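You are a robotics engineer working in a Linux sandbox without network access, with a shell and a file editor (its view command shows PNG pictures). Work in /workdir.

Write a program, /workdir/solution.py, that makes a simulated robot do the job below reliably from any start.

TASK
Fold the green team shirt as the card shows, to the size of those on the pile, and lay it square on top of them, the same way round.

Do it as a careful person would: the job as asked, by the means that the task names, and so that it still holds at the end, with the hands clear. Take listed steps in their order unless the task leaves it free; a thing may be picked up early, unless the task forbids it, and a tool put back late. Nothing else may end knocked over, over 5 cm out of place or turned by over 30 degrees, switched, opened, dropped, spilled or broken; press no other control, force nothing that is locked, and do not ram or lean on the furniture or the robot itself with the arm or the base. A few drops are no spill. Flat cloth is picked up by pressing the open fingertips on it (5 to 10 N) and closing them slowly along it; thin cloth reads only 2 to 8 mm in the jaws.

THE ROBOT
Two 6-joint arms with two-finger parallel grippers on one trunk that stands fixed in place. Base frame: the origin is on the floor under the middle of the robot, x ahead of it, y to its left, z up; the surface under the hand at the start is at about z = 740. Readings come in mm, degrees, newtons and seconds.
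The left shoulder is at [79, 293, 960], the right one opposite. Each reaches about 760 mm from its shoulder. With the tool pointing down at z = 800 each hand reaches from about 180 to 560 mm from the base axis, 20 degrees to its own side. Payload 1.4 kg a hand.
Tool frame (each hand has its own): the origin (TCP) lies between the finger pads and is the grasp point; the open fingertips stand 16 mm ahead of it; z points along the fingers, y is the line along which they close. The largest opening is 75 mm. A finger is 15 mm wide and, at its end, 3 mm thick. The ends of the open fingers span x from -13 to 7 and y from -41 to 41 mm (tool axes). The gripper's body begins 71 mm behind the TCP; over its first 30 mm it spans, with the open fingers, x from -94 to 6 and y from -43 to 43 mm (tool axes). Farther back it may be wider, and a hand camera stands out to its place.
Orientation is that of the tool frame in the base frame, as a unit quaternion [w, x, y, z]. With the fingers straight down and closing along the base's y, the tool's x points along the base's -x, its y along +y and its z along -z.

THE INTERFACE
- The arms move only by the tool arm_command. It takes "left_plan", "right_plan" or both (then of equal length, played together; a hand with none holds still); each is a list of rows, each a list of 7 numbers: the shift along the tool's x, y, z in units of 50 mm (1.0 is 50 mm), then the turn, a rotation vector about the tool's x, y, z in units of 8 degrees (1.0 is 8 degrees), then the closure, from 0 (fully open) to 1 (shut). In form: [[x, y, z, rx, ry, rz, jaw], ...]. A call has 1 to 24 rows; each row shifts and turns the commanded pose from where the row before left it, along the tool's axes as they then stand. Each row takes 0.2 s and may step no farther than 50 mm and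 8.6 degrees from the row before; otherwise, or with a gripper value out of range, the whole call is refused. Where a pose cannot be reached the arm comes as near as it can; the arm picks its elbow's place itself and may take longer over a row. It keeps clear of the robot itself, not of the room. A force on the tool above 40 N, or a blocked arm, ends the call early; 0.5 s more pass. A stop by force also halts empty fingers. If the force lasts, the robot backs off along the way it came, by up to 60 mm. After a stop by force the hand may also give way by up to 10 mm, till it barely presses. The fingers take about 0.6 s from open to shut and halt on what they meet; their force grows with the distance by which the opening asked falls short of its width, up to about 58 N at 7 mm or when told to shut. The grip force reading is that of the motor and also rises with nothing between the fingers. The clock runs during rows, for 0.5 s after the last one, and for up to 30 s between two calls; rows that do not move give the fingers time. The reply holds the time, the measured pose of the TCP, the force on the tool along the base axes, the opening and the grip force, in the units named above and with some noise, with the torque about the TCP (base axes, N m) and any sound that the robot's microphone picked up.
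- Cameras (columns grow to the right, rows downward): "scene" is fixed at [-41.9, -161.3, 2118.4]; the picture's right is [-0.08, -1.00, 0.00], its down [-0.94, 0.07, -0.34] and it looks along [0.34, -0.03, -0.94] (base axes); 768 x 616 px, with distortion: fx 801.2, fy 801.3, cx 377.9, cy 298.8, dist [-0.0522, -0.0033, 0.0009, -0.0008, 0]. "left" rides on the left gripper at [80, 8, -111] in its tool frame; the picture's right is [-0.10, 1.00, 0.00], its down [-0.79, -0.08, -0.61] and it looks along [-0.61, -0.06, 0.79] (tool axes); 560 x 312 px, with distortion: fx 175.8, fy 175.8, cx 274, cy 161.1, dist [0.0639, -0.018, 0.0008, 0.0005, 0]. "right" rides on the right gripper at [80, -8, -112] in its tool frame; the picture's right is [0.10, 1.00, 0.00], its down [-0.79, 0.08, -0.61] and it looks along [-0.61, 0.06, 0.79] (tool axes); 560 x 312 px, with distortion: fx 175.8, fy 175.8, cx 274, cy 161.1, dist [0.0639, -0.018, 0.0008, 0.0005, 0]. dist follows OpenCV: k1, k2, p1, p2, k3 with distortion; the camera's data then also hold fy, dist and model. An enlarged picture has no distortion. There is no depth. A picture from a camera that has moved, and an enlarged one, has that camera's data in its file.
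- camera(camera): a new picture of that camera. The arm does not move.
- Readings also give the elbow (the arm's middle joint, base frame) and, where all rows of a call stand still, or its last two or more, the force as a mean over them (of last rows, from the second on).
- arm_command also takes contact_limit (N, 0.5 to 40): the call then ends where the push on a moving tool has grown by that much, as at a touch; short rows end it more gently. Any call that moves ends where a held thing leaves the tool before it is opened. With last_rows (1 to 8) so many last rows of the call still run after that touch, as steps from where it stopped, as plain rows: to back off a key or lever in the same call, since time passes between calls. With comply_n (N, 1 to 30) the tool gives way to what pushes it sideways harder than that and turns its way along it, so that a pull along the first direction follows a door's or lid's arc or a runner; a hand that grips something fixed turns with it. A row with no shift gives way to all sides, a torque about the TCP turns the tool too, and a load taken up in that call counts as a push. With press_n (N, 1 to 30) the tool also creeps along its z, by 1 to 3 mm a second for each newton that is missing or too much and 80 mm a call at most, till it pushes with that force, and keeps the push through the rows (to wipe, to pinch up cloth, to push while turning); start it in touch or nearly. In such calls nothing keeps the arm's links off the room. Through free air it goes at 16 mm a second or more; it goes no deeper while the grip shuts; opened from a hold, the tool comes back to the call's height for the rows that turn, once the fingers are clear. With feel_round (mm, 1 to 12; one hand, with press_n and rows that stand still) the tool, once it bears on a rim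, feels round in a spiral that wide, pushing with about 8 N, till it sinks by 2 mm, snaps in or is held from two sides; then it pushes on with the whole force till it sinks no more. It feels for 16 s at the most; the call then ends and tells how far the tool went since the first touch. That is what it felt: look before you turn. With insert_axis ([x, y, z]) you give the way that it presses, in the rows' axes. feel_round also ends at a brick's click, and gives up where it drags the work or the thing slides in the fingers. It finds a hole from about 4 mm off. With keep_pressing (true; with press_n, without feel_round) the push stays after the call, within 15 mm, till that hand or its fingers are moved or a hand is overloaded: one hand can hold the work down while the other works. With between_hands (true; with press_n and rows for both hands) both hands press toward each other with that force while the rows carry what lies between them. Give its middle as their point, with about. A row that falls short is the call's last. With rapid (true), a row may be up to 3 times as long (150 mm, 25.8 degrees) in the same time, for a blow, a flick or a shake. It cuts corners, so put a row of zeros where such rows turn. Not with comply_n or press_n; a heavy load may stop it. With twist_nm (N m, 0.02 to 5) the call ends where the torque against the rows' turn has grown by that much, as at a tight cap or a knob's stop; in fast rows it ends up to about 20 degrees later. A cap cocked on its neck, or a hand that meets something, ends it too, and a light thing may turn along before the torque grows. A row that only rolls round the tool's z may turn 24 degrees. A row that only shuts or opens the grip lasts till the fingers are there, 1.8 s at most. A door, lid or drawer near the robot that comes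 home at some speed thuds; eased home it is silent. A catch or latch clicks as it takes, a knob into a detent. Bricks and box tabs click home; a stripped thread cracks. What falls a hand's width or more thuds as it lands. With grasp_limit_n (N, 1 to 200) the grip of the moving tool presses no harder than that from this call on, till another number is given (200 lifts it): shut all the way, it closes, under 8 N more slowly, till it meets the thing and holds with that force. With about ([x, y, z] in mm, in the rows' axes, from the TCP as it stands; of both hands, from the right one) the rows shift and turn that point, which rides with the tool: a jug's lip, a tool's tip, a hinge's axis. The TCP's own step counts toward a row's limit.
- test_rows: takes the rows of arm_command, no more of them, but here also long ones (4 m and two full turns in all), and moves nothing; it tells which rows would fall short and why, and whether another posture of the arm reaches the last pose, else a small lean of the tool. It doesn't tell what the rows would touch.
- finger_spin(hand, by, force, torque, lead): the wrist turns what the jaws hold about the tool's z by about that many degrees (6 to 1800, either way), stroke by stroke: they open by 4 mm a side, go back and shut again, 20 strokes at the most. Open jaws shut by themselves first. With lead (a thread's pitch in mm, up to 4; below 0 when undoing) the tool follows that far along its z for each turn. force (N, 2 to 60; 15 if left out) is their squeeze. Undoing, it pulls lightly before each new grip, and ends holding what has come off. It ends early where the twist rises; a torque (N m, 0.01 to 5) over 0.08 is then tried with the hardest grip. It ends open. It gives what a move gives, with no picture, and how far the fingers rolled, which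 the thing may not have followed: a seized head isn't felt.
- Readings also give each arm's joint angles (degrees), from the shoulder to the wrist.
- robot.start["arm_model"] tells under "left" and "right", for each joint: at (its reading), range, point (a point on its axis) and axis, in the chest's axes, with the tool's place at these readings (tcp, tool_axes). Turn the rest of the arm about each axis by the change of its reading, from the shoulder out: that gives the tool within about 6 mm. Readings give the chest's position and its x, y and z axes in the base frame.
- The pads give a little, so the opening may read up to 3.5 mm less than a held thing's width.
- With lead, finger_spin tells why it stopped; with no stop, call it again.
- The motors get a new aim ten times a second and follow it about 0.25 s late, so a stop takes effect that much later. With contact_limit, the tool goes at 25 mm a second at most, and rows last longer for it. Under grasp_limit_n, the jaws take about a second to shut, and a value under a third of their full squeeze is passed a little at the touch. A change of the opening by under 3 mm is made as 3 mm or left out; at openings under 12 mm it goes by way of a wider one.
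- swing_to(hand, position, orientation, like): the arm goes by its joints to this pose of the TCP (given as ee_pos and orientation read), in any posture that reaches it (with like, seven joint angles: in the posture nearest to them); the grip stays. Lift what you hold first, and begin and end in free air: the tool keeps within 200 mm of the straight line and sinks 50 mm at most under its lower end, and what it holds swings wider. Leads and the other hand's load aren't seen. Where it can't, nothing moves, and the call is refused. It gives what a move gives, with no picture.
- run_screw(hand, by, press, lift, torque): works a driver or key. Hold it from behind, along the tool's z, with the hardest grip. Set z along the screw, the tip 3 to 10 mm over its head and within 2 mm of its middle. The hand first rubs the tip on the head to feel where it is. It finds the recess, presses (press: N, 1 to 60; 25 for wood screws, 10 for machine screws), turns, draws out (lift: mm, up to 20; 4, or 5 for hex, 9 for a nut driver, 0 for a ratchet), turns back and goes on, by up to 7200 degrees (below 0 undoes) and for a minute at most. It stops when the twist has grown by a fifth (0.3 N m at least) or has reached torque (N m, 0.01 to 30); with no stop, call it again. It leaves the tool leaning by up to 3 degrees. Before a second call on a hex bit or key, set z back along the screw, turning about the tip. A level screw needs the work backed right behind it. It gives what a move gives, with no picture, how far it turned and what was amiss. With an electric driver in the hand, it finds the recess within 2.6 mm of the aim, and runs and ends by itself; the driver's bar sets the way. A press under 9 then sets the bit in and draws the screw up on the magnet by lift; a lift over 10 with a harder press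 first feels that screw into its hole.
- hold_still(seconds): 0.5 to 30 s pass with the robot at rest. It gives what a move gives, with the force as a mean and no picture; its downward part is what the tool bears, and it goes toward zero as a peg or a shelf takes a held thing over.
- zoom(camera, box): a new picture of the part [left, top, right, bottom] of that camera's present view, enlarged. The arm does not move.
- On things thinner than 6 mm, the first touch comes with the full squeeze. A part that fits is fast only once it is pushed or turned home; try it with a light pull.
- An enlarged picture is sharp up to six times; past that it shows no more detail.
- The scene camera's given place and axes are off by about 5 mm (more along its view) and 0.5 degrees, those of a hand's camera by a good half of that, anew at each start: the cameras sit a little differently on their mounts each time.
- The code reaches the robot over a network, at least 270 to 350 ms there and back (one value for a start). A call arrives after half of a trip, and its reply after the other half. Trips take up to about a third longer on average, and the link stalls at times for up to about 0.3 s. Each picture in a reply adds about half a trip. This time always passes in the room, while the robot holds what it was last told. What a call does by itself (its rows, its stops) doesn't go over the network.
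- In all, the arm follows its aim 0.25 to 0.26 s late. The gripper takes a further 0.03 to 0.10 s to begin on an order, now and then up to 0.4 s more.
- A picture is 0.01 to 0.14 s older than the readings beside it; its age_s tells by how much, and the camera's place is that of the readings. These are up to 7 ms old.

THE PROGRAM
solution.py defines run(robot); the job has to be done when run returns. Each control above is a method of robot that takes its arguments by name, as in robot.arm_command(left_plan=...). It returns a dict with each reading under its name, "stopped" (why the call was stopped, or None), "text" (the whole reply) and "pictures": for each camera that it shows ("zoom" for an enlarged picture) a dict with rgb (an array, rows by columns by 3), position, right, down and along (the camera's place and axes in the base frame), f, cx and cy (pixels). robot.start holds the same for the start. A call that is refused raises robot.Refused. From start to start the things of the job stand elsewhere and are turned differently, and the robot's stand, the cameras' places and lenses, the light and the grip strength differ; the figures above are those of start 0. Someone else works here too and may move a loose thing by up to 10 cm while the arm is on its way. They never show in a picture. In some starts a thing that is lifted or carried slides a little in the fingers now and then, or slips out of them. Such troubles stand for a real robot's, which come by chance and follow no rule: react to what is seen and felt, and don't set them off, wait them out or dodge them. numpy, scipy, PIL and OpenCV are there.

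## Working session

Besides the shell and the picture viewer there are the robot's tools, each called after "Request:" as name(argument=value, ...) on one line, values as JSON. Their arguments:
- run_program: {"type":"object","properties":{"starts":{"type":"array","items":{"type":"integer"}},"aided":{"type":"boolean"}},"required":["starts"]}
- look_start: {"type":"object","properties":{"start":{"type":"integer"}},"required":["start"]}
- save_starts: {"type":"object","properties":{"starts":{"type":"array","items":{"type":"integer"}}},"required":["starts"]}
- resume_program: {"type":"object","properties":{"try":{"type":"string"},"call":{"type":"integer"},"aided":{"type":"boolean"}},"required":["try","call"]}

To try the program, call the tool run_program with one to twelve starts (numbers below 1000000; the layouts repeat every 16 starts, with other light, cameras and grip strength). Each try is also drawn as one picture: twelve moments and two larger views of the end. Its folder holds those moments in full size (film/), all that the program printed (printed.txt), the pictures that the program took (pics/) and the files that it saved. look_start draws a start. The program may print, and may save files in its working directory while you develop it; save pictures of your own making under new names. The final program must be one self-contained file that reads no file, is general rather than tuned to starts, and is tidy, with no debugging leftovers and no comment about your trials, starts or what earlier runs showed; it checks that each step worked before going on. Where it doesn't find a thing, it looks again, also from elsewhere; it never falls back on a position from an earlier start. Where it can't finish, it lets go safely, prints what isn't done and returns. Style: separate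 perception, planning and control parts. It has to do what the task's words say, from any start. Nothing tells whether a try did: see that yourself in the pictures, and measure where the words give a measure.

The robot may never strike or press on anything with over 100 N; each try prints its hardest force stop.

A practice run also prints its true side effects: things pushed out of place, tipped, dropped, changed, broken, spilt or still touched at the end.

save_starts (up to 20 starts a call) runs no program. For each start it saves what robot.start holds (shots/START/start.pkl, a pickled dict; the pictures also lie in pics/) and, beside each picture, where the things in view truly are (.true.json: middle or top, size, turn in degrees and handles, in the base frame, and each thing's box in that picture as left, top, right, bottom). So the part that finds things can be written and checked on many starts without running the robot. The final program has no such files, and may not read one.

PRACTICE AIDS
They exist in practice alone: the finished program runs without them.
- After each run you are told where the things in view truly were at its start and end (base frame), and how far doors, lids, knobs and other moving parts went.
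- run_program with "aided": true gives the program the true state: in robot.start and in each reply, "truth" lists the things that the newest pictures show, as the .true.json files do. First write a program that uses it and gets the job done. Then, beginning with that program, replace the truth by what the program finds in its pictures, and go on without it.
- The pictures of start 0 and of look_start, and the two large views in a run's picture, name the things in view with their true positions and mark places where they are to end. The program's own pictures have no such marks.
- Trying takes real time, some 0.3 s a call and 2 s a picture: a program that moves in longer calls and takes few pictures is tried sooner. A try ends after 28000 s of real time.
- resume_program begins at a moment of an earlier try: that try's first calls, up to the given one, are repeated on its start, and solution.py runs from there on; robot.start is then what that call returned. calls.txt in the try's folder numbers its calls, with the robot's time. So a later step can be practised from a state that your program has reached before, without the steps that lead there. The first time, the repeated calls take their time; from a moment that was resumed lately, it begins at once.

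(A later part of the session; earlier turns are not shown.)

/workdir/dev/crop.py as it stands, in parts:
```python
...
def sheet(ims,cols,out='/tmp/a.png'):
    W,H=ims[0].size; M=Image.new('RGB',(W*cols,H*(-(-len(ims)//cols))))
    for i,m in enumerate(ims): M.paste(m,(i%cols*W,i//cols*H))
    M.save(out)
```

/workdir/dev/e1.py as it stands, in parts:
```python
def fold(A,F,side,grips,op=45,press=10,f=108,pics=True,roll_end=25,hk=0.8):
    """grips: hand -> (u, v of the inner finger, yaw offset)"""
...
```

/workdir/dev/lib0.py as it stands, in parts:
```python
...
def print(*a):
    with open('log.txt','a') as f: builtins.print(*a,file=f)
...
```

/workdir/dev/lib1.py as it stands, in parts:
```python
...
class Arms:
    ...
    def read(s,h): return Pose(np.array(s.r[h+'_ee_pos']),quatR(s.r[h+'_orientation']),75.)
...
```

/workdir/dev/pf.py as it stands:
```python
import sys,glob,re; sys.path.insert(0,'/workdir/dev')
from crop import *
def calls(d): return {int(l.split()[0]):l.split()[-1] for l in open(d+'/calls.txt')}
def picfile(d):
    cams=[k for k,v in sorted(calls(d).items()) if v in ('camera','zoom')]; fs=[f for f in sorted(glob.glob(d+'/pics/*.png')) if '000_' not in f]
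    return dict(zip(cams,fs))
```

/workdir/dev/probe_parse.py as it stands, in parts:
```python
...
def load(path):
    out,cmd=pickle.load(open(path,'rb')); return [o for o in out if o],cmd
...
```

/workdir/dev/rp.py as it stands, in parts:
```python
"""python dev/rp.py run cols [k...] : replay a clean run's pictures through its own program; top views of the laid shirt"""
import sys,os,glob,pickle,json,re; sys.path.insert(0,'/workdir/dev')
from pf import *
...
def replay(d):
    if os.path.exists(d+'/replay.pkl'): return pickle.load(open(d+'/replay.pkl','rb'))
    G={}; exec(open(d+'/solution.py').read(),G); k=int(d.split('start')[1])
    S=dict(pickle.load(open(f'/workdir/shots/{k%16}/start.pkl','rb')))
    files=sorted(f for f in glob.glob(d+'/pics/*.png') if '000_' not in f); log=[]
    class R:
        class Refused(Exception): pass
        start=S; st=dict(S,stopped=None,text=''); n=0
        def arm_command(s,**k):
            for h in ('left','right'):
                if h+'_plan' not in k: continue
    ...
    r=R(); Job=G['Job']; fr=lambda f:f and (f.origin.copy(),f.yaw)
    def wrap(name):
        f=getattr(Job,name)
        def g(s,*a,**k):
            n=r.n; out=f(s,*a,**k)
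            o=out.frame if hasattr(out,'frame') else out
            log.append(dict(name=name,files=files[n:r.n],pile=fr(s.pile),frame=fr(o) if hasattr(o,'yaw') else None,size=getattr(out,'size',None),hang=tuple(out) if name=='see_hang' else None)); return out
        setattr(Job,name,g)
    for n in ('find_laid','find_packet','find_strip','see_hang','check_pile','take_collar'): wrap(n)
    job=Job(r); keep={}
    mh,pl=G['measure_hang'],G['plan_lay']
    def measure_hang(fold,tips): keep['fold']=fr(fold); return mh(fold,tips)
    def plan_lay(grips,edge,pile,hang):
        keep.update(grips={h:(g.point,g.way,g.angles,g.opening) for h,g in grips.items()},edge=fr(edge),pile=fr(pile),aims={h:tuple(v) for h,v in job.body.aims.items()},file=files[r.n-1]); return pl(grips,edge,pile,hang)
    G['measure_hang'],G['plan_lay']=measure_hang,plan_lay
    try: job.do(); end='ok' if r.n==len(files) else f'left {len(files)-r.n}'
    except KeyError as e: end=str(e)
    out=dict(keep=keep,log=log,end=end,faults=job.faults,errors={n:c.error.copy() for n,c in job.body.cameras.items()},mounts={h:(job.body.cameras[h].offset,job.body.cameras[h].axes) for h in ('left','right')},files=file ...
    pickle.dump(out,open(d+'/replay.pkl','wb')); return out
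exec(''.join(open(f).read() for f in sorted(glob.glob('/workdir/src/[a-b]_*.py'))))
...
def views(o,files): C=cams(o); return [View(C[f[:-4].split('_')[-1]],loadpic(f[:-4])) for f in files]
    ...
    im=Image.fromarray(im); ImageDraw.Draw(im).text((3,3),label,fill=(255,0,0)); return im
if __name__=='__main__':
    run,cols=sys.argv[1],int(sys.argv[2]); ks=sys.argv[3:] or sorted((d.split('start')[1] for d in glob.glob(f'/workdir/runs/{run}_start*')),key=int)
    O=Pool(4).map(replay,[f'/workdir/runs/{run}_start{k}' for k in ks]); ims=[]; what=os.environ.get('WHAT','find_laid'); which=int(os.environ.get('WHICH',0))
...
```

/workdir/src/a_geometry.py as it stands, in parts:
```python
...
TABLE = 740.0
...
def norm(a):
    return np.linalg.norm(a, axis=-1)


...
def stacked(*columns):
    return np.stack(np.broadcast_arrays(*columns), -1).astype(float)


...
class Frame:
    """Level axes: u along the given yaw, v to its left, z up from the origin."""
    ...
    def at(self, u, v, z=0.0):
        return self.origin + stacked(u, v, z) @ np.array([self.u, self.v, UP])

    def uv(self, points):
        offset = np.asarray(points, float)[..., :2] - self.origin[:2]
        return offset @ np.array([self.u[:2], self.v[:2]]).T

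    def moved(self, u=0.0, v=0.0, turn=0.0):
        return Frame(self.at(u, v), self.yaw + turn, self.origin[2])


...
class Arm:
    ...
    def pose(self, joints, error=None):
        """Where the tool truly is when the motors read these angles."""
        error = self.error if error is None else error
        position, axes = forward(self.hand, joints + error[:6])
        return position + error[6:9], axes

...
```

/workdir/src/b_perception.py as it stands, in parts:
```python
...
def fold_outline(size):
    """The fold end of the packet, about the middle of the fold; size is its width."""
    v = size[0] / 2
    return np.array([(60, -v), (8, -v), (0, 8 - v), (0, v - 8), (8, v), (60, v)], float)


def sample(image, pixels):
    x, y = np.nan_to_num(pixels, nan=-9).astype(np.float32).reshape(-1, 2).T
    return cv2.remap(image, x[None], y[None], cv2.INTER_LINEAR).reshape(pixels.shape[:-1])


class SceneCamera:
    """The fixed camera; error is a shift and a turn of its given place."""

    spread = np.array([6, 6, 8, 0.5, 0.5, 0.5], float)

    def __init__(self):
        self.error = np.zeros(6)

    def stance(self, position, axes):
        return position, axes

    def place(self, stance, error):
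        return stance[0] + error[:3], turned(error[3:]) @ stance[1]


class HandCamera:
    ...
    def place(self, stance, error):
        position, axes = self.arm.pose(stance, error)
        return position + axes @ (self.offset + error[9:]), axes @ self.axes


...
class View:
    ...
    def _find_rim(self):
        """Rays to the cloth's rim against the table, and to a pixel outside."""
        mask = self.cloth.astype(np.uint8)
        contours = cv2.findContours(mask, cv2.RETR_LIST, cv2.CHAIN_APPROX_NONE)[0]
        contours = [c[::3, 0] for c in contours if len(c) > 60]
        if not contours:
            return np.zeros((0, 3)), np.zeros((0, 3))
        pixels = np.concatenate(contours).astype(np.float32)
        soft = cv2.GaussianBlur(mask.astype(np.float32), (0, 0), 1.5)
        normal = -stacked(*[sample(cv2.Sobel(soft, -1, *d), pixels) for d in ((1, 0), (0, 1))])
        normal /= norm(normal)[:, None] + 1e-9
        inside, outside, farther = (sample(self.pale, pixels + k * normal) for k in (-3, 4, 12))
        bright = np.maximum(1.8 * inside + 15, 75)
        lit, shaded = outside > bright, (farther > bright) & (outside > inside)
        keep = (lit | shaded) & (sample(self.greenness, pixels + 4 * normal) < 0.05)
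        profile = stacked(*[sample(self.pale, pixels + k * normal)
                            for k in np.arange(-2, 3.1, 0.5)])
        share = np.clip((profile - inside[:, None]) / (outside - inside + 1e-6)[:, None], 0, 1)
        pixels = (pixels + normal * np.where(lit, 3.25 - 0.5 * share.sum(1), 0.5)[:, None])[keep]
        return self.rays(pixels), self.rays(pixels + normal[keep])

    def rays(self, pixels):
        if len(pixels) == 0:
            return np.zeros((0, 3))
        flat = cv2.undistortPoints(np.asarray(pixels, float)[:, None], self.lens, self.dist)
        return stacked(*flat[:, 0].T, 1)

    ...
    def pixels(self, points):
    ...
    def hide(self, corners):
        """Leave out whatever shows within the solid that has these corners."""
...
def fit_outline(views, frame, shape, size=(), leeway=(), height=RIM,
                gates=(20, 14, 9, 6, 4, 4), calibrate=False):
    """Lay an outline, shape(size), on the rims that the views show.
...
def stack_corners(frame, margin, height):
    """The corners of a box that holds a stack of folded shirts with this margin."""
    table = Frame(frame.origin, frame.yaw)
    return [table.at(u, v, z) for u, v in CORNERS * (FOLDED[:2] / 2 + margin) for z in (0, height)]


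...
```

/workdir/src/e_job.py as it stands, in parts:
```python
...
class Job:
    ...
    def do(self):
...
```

```bash
cd /workdir; cat > /tmp/w.py <<'EOF'
import sys; sys.path.insert(0,'/workdir/dev')
exec(open('/workdir/dev/rp.py').read().split("if __name__")[0])
ims=[]
for d in [f'/workdir/runs/038_start{k}' for k in sys.argv[1:]]:
    o=replay(d); l=[l for l in o['log'] if l['name']=='see_hang'][0]; V=views(o,l['files']); fold=Frame(*o['keep']['fold']); edge=Frame(*o['keep']['edge'])
    for v in V:
        S=2
        im=(255*(np.clip(v.rgb,0,255)/255)**.7).astype(np.uint8).copy(); im=cv2.resize(im,None,fx=S,fy=S,interpolation=cv2.INTER_CUBIC)
        px=v.pixels(fold.at(*fold_outline([215]).T,13)); cv2.polylines(im,[(px*S).astype(np.int32)],False,(255,0,0),1)
        o_,a_=v.place(); R=v.pixels(o_+100*v.rim@a_.T)
        for p in R[np.isfinite(R).all(1)]: cv2.circle(im,tuple((p*S).astype(int).tolist()),1,(0,0,255),-1)
        im=Image.fromarray(im[:500,140:980]); ImageDraw.Draw(im).text((3,3),d[-3:],fill=(255,0,0)); ims.append(im)
sheet(ims,2)
EOF
OMP_NUM_THREADS=1 python /tmp/w.py 437 434 431
```

```text
(no output)
```

View /tmp/a.png

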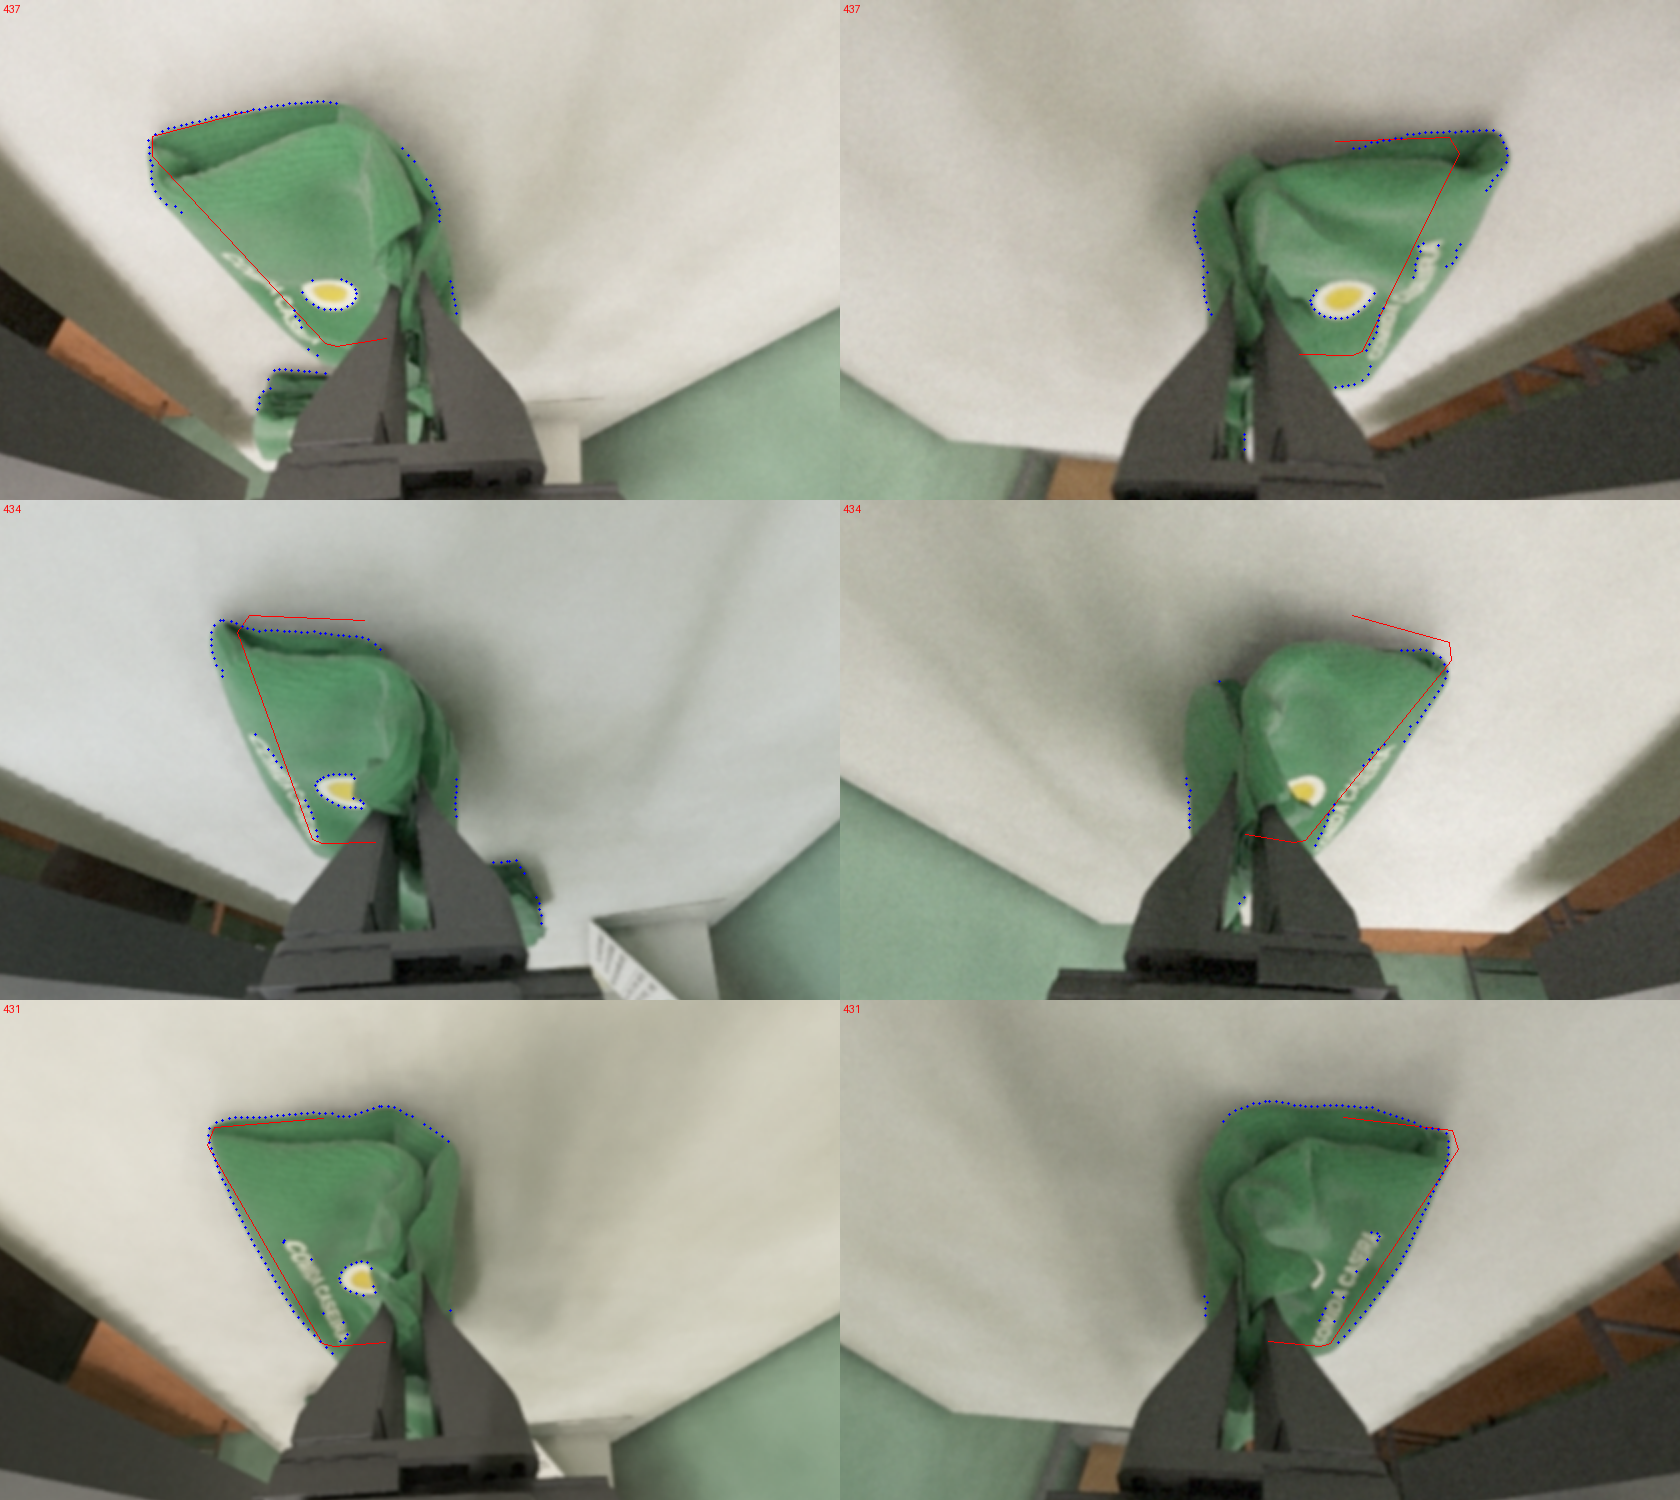

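```bash
cd /workdir; cat > /tmp/w2.py <<'EOF'
import sys; sys.path.insert(0,'/workdir/dev')
exec(open('/workdir/dev/rp.py').read().split("if __name__")[0])
ims=[]
np.set_printoptions(linewidth=200,suppress=True)
for run in ('029','038'):
  for d in sorted(glob.glob(f'/workdir/runs/{run}_start*')):
    o=replay(d); l=[l for l in o['log'] if l['name']=='see_hang'][0]; V=views(o,l['files']); fold=Frame(*o['keep']['fold']); edge=Frame(*o['keep']['edge'])
    for v,s in zip(V,(1,-1)):
        P=v.pixels(fold.at(np.arange(-45,20,4.),70*s,13)); 
        if d[-3:] in('437','434','431'): print(d[-3:],(100*sample(v.greenness,P)).round().astype(int),sample(v.pale,P).round().astype(int),'table',np.median(v.greenness[v.table]).round(3))
        g=np.clip((v.greenness-np.median(v.greenness[v.table]))/.12,0,1); im=cv2.applyColorMap((g*255).astype(np.uint8),cv2.COLORMAP_VIRIDIS)[...,::-1].copy()
        im=Image.fromarray(im[30:220,(60 if s>0 else 220):(340 if s>0 else 500)]); ImageDraw.Draw(im).text((3,3),d[-3:],fill=(255,0,0)); ims.append(im)
sheet(ims,6)
EOF
OMP_NUM_THREADS=1 python /tmp/w2.py
```

```text
431 [ 1  1  1  1  1  1  1  1  1  1  4 13 17 18 19 20 19] [190 189 189 189 187 186 182 179 176 171 143  80  69  64  64  61  62] table 0.016
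431 [ 1  1  1  1  1  1  1  1  1  1  2 12 16 19 19 19 20] [153 154 150 148 149 149 149 146 141 137 127  71  56  49  49  47  46] table 0.017
434 [ 1  1  1  1  1  1  1  8 12 15 18 19 20 20 20 20 20] [193 193 190 184 181 181 173 114  92  75  66  63  60  60  61  58  57] table 0.011
434 [ 0  0  0  1  0  0  1  1  1  4 12 14 16 18 18 19 18] [200 197 197 197 195 194 188 183 178 142  86  78  73  66  62  62  63] table 0.011
437 [ 0  0  0  0  0  0  1  5 11 14 15 16 17 18 17 18 18] [209 208 210 210 206 206 205 142 109  94  86  84  75  76  77  76  74] table 0.007
437 [ 0  0  0  1  1  9 12 14 15 15 15 15 15 15 15 15 15] [169 168 168 165 153  99  88  83  77  78  74  72  77  77  78  79  74] table 0.007
```

View /tmp/a.png

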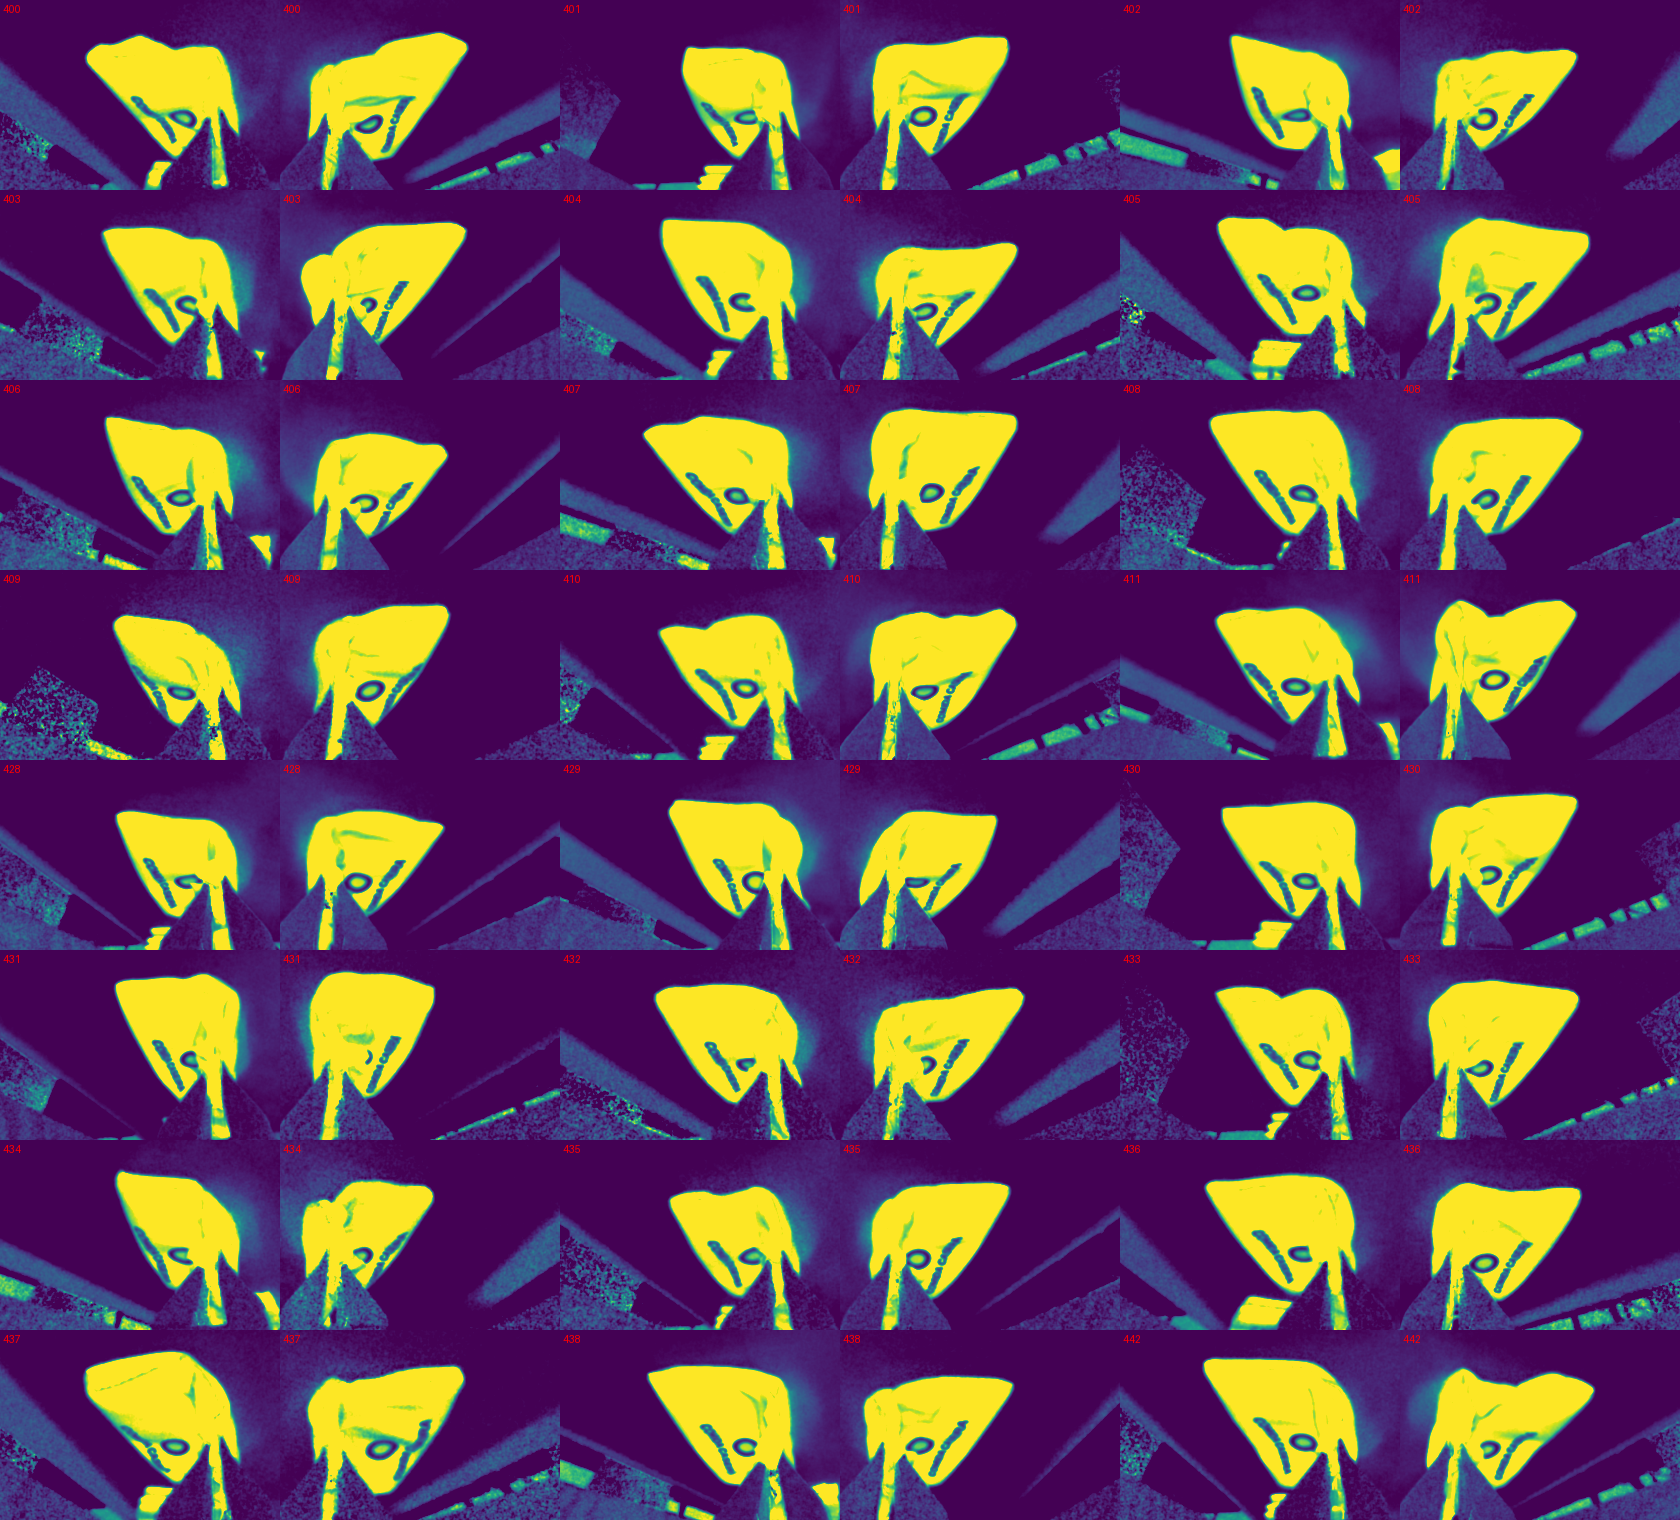

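```bash
cd /workdir; python - <<'EOF'
import re
p='src/b_perception.py'; s=open(p).read()
old=s[s.index('        mask = self.cloth.astype(np.uint8)\n        contours'):s.index('        inside, outside, farther =')]
s=s.replace(old,'''        pixels, normal = mask_edge(self.cloth.astype(np.uint8), cv2.RETR_LIST)
        if len(pixels) == 0:
            return np.zeros((0, 3)), np.zeros((0, 3))
''')
s=s.replace('''class SceneCamera:''','''def mask_edge(mask, mode):
    """Pixels along the long contours of a mask, and their outward normals."""
    contours = cv2.findContours(mask, mode, cv2.CHAIN_APPROX_NONE)[0]
    contours = [c[::3, 0] for c in contours if len(c) > 60]
    if not contours:
        return np.zeros((0, 2)), np.zeros((0, 2))
    pixels = np.concatenate(contours).astype(np.float32)
    soft = cv2.GaussianBlur(mask.astype(np.float32), (0, 0), 1.5)
    normal = -stacked(*[sample(cv2.Sobel(soft, -1, *d), pixels) for d in ((1, 0), (0, 1))])
    return pixels, normal / (norm(normal)[:, None] + 1e-9)


class SceneCamera:''')
s=s.replace('''    def rays(self, pixels):''','''    def trace_silhouette(self):
        """Take the outer edge of the green as the rim, whatever print or sheen lies near it."""
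        mask = cv2.morphologyEx((self.greenness > 0.07).astype(np.uint8), cv2.MORPH_CLOSE,
                                cv2.getStructuringElement(cv2.MORPH_ELLIPSE, (9, 9)))
        pixels, normal = mask_edge(mask, cv2.RETR_EXTERNAL)
        if len(pixels):
            keep = sample(self.pale, pixels + 4 * normal) > 75
            self.rim, self.beyond_rim = self.rays(pixels[keep]), self.rays((pixels + normal)[keep])
        return self

    def rays(self, pixels):''')
open(p,'w').write(s)
EOF
cat > /tmp/w3.py <<'EOF'
import sys; sys.path.insert(0,'/workdir/dev')
exec(open('/workdir/dev/rp.py').read().split("if __name__")[0])
ims=[]; rows=[]
for run in ('029','038'):
  for d in sorted(glob.glob(f'/workdir/runs/{run}_start*')):
    o=replay(d); l=[l for l in o['log'] if l['name']=='see_hang'][0]; V=views(o,l['files']); fold=Frame(*o['keep']['fold']); edge=Frame(*o['keep']['edge'])
    L=[l for l in o['log'] if l['name']=='find_laid'][0]; P=Frame(*L['pile']); pile=Frame(l['pile'][0],l['pile'][1],l['pile'][0][2])
    width=max([x['size'] for x in o['log'] if x['name']=='find_packet'][-1][1],205)
    for v in V: v.trace_silhouette(); v.hide(stack_corners(pile,22,pile.origin[2]-TABLE+5))
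    f=fit_outline(V,edge.moved(135-117),fold_outline,[width],[12],TABLE+13,gates=(35,25,18,12,8,6,5))
    print(d[-3:],'hang',np.round(l['hang']),'old',edge.uv(fold.origin).round(),round(wrap(fold.yaw-edge.yaw)),'new-old',fold.uv(f.frame.origin).round(1),round(wrap(f.frame.yaw-fold.yaw),1),f.size.round(),round(f.doubt,1),'laid',P.uv(L['frame'][0]).round(),round(wrap(L['frame'][1]-P.yaw)))
    rows.append([*fold.uv(f.frame.origin),*P.uv(L['frame'][0])])
    for v,s in zip(V,(1,-1)):
        im=(255*(np.clip(v.rgb,0,255)/255)**.7).astype(np.uint8).copy()
        o_,a_=v.place(); R=v.pixels(o_+100*v.rim@a_.T)
        for p in R[np.isfinite(R).all(1)]: im[int(p[1]+.5)%312,int(p[0]+.5)%560]=(0,0,255)
        px=v.pixels(f.frame.at(*fold_outline(f.size).T,13)); cv2.polylines(im,[(px*16).astype(np.int32)],False,(255,0,0),1,shift=4)
        im=Image.fromarray(im[30:220,(60 if s>0 else 220):(340 if s>0 else 500)]); ImageDraw.Draw(im).text((3,3),d[-3:],fill=(255,0,0)); ims.append(im)
sheet(ims,6); print(np.median(rows,0))
EOF
OMP_NUM_THREADS=1 python /tmp/w3.py
```

```text
400 hang [ 6.  3. -2.] old [11. -3.] 3 new-old [ 1.  -0.5] -0.6 [222.] 2.0 laid [12.  9.] 1
401 hang [-13.  -4.   5.] old [33. -1.] -5 new-old [-3.4 -0.8] 1.2 [213.] 1.9 laid [-11.   5.] 2
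402 hang [ -1. -11.   7.] old [19. 14.] -12 new-old [-1.1  0.5] 0.9 [196.] 1.8 laid [4. 5.] -3
403 hang [-5. -2.  4.] old [24. -1.] -3 new-old [ 0.1 -0.2] 0.2 [229.] 1.8 laid [2. 8.] 4
404 hang [-1. -5.  0.] old [20. 11.] -6 new-old [0.5 0.3] -0.1 [205.] 1.9 laid [13.  2.] -3
405 hang [ 1. -3.  1.] old [17.  6.] -4 new-old [0.6 0.1] -0.2 [205.] 2.0 laid [6. 7.] 1
406 hang [-2. -9.  3.] old [21. 14.] -9 new-old [-0.4 -0.5] 0.9 [196.] 2.0 laid [-4. -2.] 5
407 hang [ 4.  3. -2.] old [13. -4.] 3 new-old [ 0.6 -0. ] 0.2 [204.] 2.0 laid [ 5. -7.] 1
408 hang [ 2. -2.  1.] old [16.  3.] -2 new-old [0.8 0. ] 0.0 [218.] 2.0 laid [7. 2.] 2
409 hang [-14.  -1.   2.] old [36. -3.] -1 new-old [-2.6 -0.1] -0.4 [215.] 1.7 laid [-2. -5.] 1
410 hang [2. 1. 1.] old [16. -5.] 1 new-old [ 1.3 -2.9] 0.6 [205.] 2.0 laid [42. 15.] 7
411 hang [-2.  3. -2.] old [20. -3.] 3 new-old [-2.5  0.1] -1.0 [198.] 1.9 laid [-10.  -7.] 0
428 hang [-3. -6.  0.] old [22. 11.] -6 new-old [ 0.4 -0.8] -0.3 [196.] 1.8 laid [1. 3.] -5
429 hang [-6. -2. -1.] old [26.  7.] -2 new-old [0.4 0.7] -0.5 [213.] 1.7 laid [ 1. -5.] -1
430 hang [ 0. -0. -2.] old [18.  3.] 0 new-old [ 0.3 -0.1] -0.1 [227.] 1.8 laid [-1. -5.] 9
431 hang [-18.  -1.  -1.] old [40.  3.] -1 new-old [ 0.7 -0.3] 0.1 [218.] 1.8 laid [-16.  -4.] 3
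432 hang [ 1. -2.  3.] old [17. -0.] -2 new-old [1.1 0.3] -0.5 [214.] 1.8 laid [10.  3.] 3
433 hang [ 1. -3.  3.] old [17. -0.] -3 new-old [-0.  -0.3] 0.5 [220.] 1.8 laid [3. 9.] 2
434 hang [-25.  -8.   3.] old [49.  8.] -9 new-old [-9.8 -0.7] 4.0 [198.] 1.7 laid [-5.  8.] -3
435 hang [-4. -1.  4.] old [23. -6.] -1 new-old [ 0.9 -0.4] -0.1 [208.] 1.6 laid [1. 8.] -2
436 hang [ 1.  1. -2.] old [17.  1.] 1 new-old [ 0.9 -1. ] 0.0 [216.] 1.8 laid [4. 5.] 0
437 hang [-5.  7. -8.] old [23. -2.] 8 new-old [-16.2   1.2] -2.2 [216.] 2.5 laid [-22.  -8.] 4
438 hang [ 0. -1. -4.] old [18.  9.] -1 new-old [ 0.6 -0.1] -0.1 [209.] 1.9 laid [11. -5.] -3
442 hang [ 7. -5.  0.] old [10. 11.] -5 new-old [ 0.1 -0.1] -0.4 [224.] 2.2 laid [8. 2.] 1
[ 0.44405392 -0.13041166  2.42228232  2.45897576]
```

View /tmp/a.png

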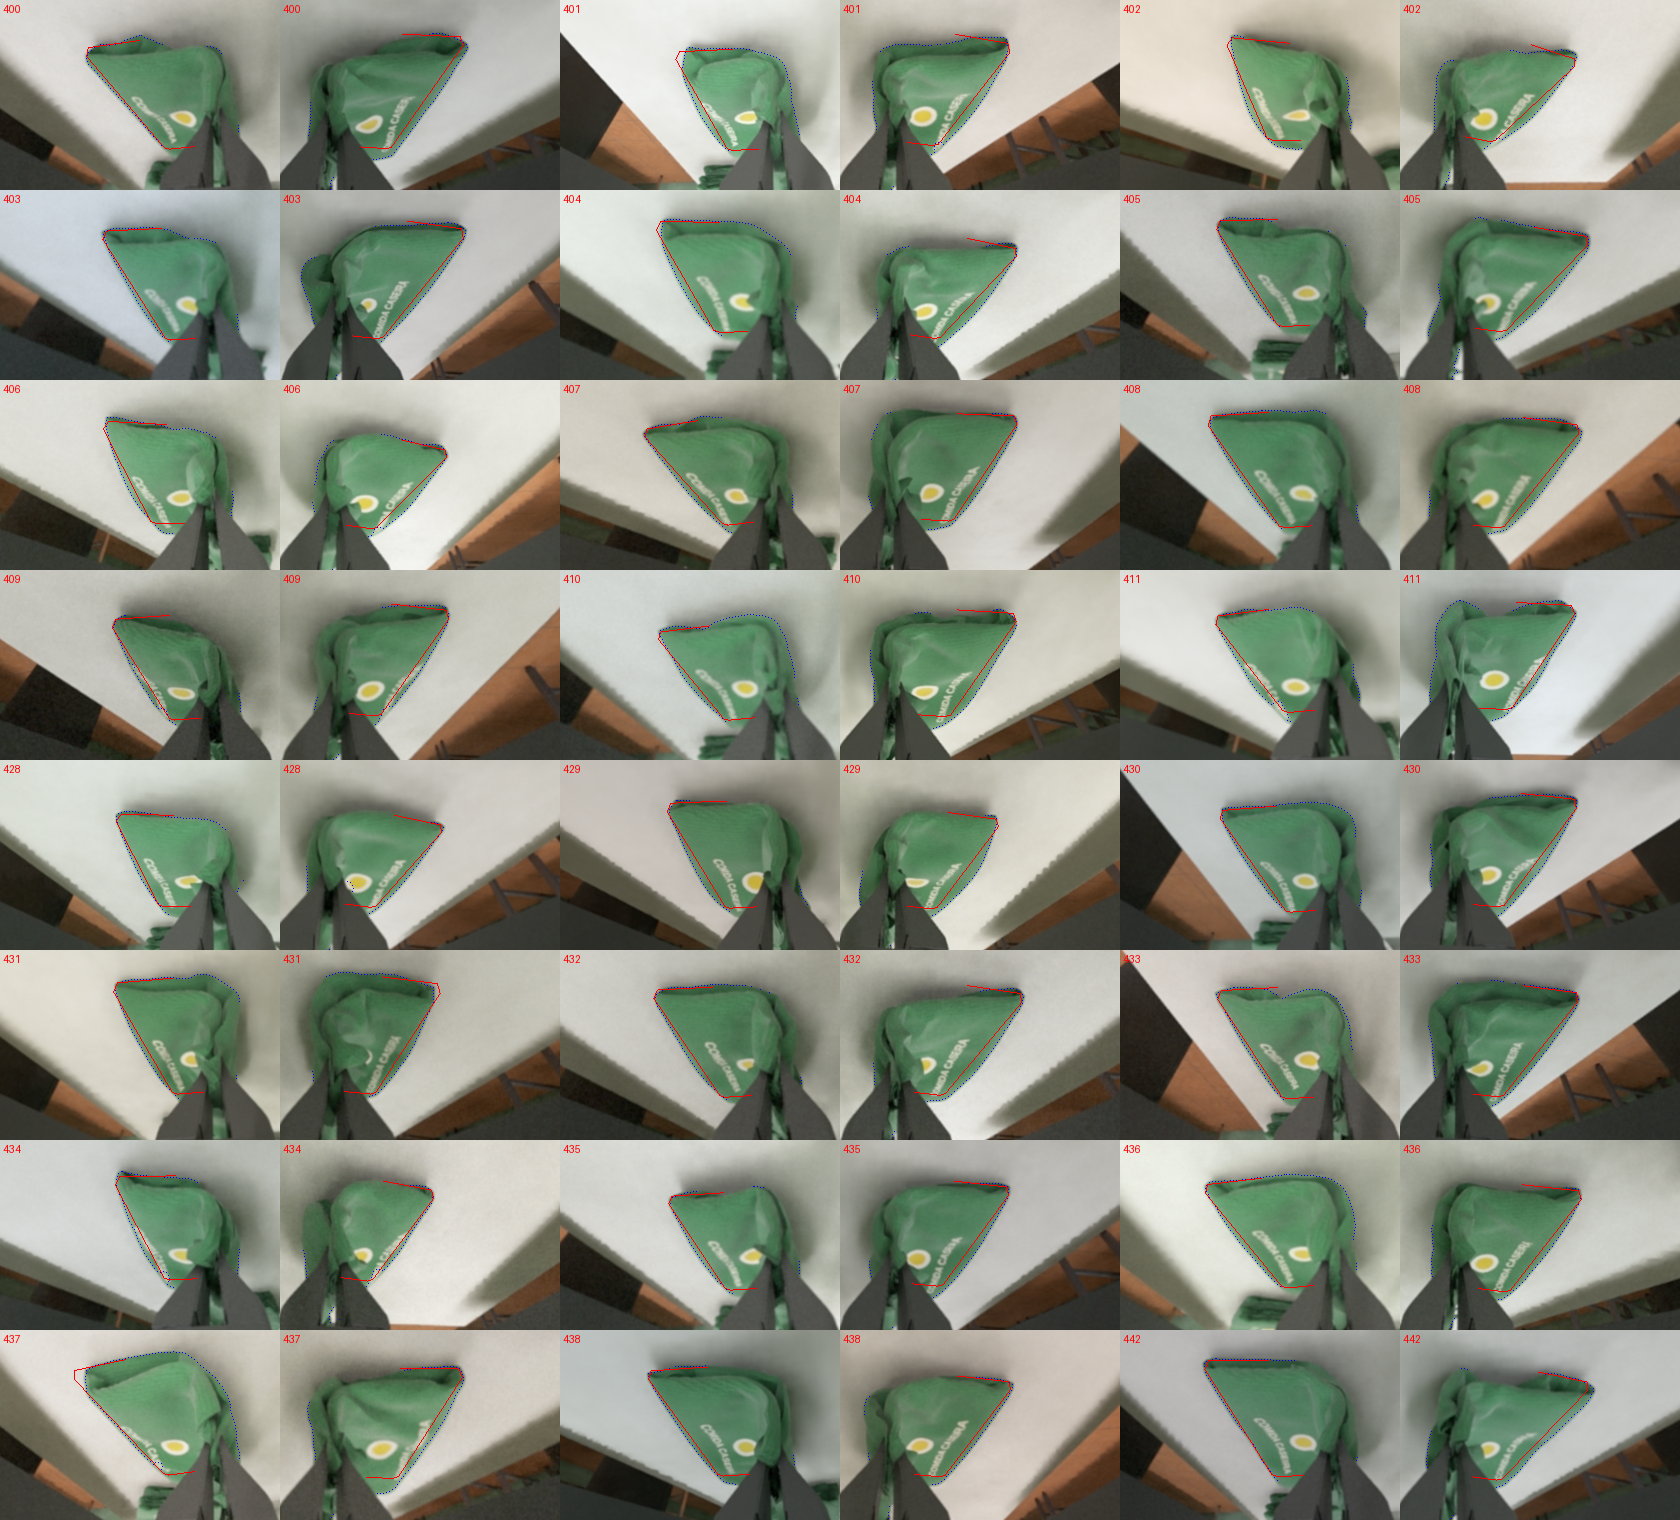

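```bash
cd /workdir; cat > /tmp/w4.py <<'EOF'
import sys; sys.path.insert(0,'/workdir/dev')
src=open('/workdir/dev/rp.py').read().split("if __name__")[0]
src=src.replace("    if os.path.exists(d+'/replay.pkl'): return pickle.load(open(d+'/replay.pkl','rb'))\n","").replace("pickle.dump(out,open(d+'/replay.pkl','wb')); ","")
src=src.replace("    try: job.do()","""    ps,bf=G['plan_slide'],G['Body'].flip; notes=[]
    def lean(p): return round(float(np.degrees(np.arcsin(-p.axes[2,0]))))
    def cam(p): return round(float((p.position+p.axes@G['HULL'][0,:3])[2]-34-740))
    def plan_slide(arms,shirt,shift):
        p=ps(arms,shirt,shift); notes.append(('slide',p.arm.hand,shift.round().tolist(),lean(p.path[0]),cam(p.path[0]),round(p.room),G['touching'](p.path[0])[:2].round().tolist())); keep.setdefault('slides',[]).append((fr(shirt),shift)); return p
    def flip(s,p): notes.append((p.grip.arm.hand[0],lean(p.grip.pose()),cam(p.grip.pose()),min(cam(q) for q in p.carry+p.release))); keep.setdefault('flips',[]).append(p.grip.point); return bf(s,p)
    def stop(*a): raise KeyError('x')
    G['plan_slide']=plan_slide; G['Body'].flip=flip; Job.fold_hem=stop; keep['notes']=notes
    try: job.do()""")
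exec(src)
D=sorted(glob.glob('/workdir/runs/038_start*'))+sorted(glob.glob('/workdir/runs/029_start*'))
O=Pool(4).map(replay,D); pickle.dump(dict(zip(D,O)),open('/tmp/w4.pkl','wb'))
for d,o in zip(D,O): print(d[-3:],int(d[-3:])%16,o['keep']['notes'])
EOF
time OMP_NUM_THREADS=1 python /tmp/w4.py
```

```text
428 12 [('slide', 'left', [-27.0, 0.0], 5, 88, 8, [316.0, 16.0]), ('l', -6, 104, 111), ('r', -6, 104, 111), ('l', 16, 70, 33), ('r', 16, 70, 22)]
429 13 [('slide', 'left', [29.0, -3.0], 53, -16, 8, [683.0, 49.0]), ('l', -12, 111, 114), ('r', -6, 104, 111), ('l', 8, 84, 40), ('r', 24, 54, 21)]
430 14 [('l', -12, 111, 114), ('r', -6, 104, 111), ('l', 8, 84, 74), ('l', 48, -3, 5), ('r', 40, 18, -2)]
431 15 [('slide', 'left', [71.0, -1.0], 53, -16, 8, [629.0, 20.0]), ('l', -6, 104, 111), ('l', -12, 111, 114), ('l', 8, 84, 57), ('r', 8, 84, 42)]
432 0 [('l', -18, 117, 124), ('r', -12, 111, 119), ('l', 8, 84, 57), ('r', 8, 84, 22)]
433 1 [('l', -6, 104, 111), ('l', -6, 104, 111), ('l', 16, 70, 63), ('r', 16, 70, 1)]
434 2 [('slide', 'right', [83.0, 8.0], 49, -6, 8, [605.0, -40.0]), ('l', -6, 104, 111), ('r', -6, 104, 111), ('l', 24, 54, 19), ('r', 8, 84, 40)]
435 3 [('l', -12, 111, 114), ('r', -12, 111, 119), ('l', 8, 84, 57), ('r', 16, 70, 23)]
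436 4 [('slide', 'left', [53.0, -11.0], 49, -6, 8, [651.0, 59.0]), ('l', -18, 117, 114), ('r', -6, 104, 111), ('l', 8, 84, 60), ('r', 32, 36, 1)]
437 5 [('slide', 'left', [64.0, -5.0], 45, 4, 8, [643.0, 142.0]), ('l', -12, 111, 114), ('l', -6, 104, 111), ('l', 8, 84, 74), ('r', 32, 36, -1)]
438 6 [('slide', 'left', [43.0, 4.0], 53, -16, 8, [667.0, 30.0]), ('l', -6, 104, 111), ('r', -12, 111, 119), ('l', 16, 70, 57), ('r', 8, 84, 23)]
442 10 [('slide', 'left', [29.0, -8.0], 53, -16, 8, [684.0, 59.0]), ('l', -18, 117, 114), ('l', 24, 54, 61), ('l', 8, 84, 40), ('r', 32, 36, 1)]
400 0 [('l', -18, 117, 124), ('r', -12, 111, 119), ('l', 8, 84, 57), ('l', 56, -23, -16)]
401 1 [('l', -6, 104, 111), ('r', -12, 111, 114), ('l', 16, 70, 74), ('r', 24, 54, 1)]
402 2 [('slide', 'right', [70.0, 7.0], 53, -16, 8, [630.0, -38.0]), ('l', -6, 104, 111), ('r', -18, 117, 114), ('l', 16, 70, 40), ('r', 8, 84, 40)]
403 3 [('l', -12, 111, 114), ('r', -12, 111, 119), ('l', 8, 84, 57), ('r', 16, 70, 22)]
404 4 [('slide', 'left', [73.0, 10.0], 45, 4, 8, [651.0, 123.0]), ('l', -12, 111, 114), ('r', -6, 104, 111), ('l', 8, 84, 60), ('r', 32, 36, 0)]
405 5 [('slide', 'left', [52.0, -4.0], 45, 4, 8, [646.0, 148.0]), ('l', -12, 111, 114), ('l', -6, 104, 111), ('l', 8, 84, 74), ('r', 24, 54, 1)]
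406 6 [('slide', 'left', [31.0, 3.0], 49, -6, 8, [669.0, 39.0]), ('slide', 'left', [12.0, 1.0], 49, -6, 8, [690.0, 38.0]), ('l', -6, 104, 111), ('r', -18, 117, 119), ('l', 16, 70, 57), ('r', 8, 84, 22)]
407 7 [('slide', 'left', [82.0, 0.0], 45, 4, 8, [629.0, 137.0]), ('l', -6, 104, 111), ('r', -12, 111, 119), ('l', 24, 54, 61), ('l', 32, 36, 44)]
408 8 [('l', -6, 104, 111), ('l', 0, 96, 103), ('l', 16, 70, 40), ('r', 32, 36, 1)]
409 9 [('l', -6, 104, 111), ('r', -18, 117, 119), ('l', 32, 36, 44), ('l', 40, 17, 25)]
410 10 [('slide', 'left', [29.0, -8.0], 53, -16, 8, [683.0, 63.0]), ('l', -18, 117, 114), ('l', 24, 54, 61), ('l', 8, 84, 60), ('r', 32, 36, 1)]
411 11 [('slide', 'right', [53.0, 4.0], 49, -6, 8, [637.0, -50.0]), ('l', -12, 111, 119), ('r', -12, 111, 119), ('r', 48, -3, 5), ('r', 8, 84, 57)]
real	0m39.709s
user	1m13.830s
sys	0m3.236s
```

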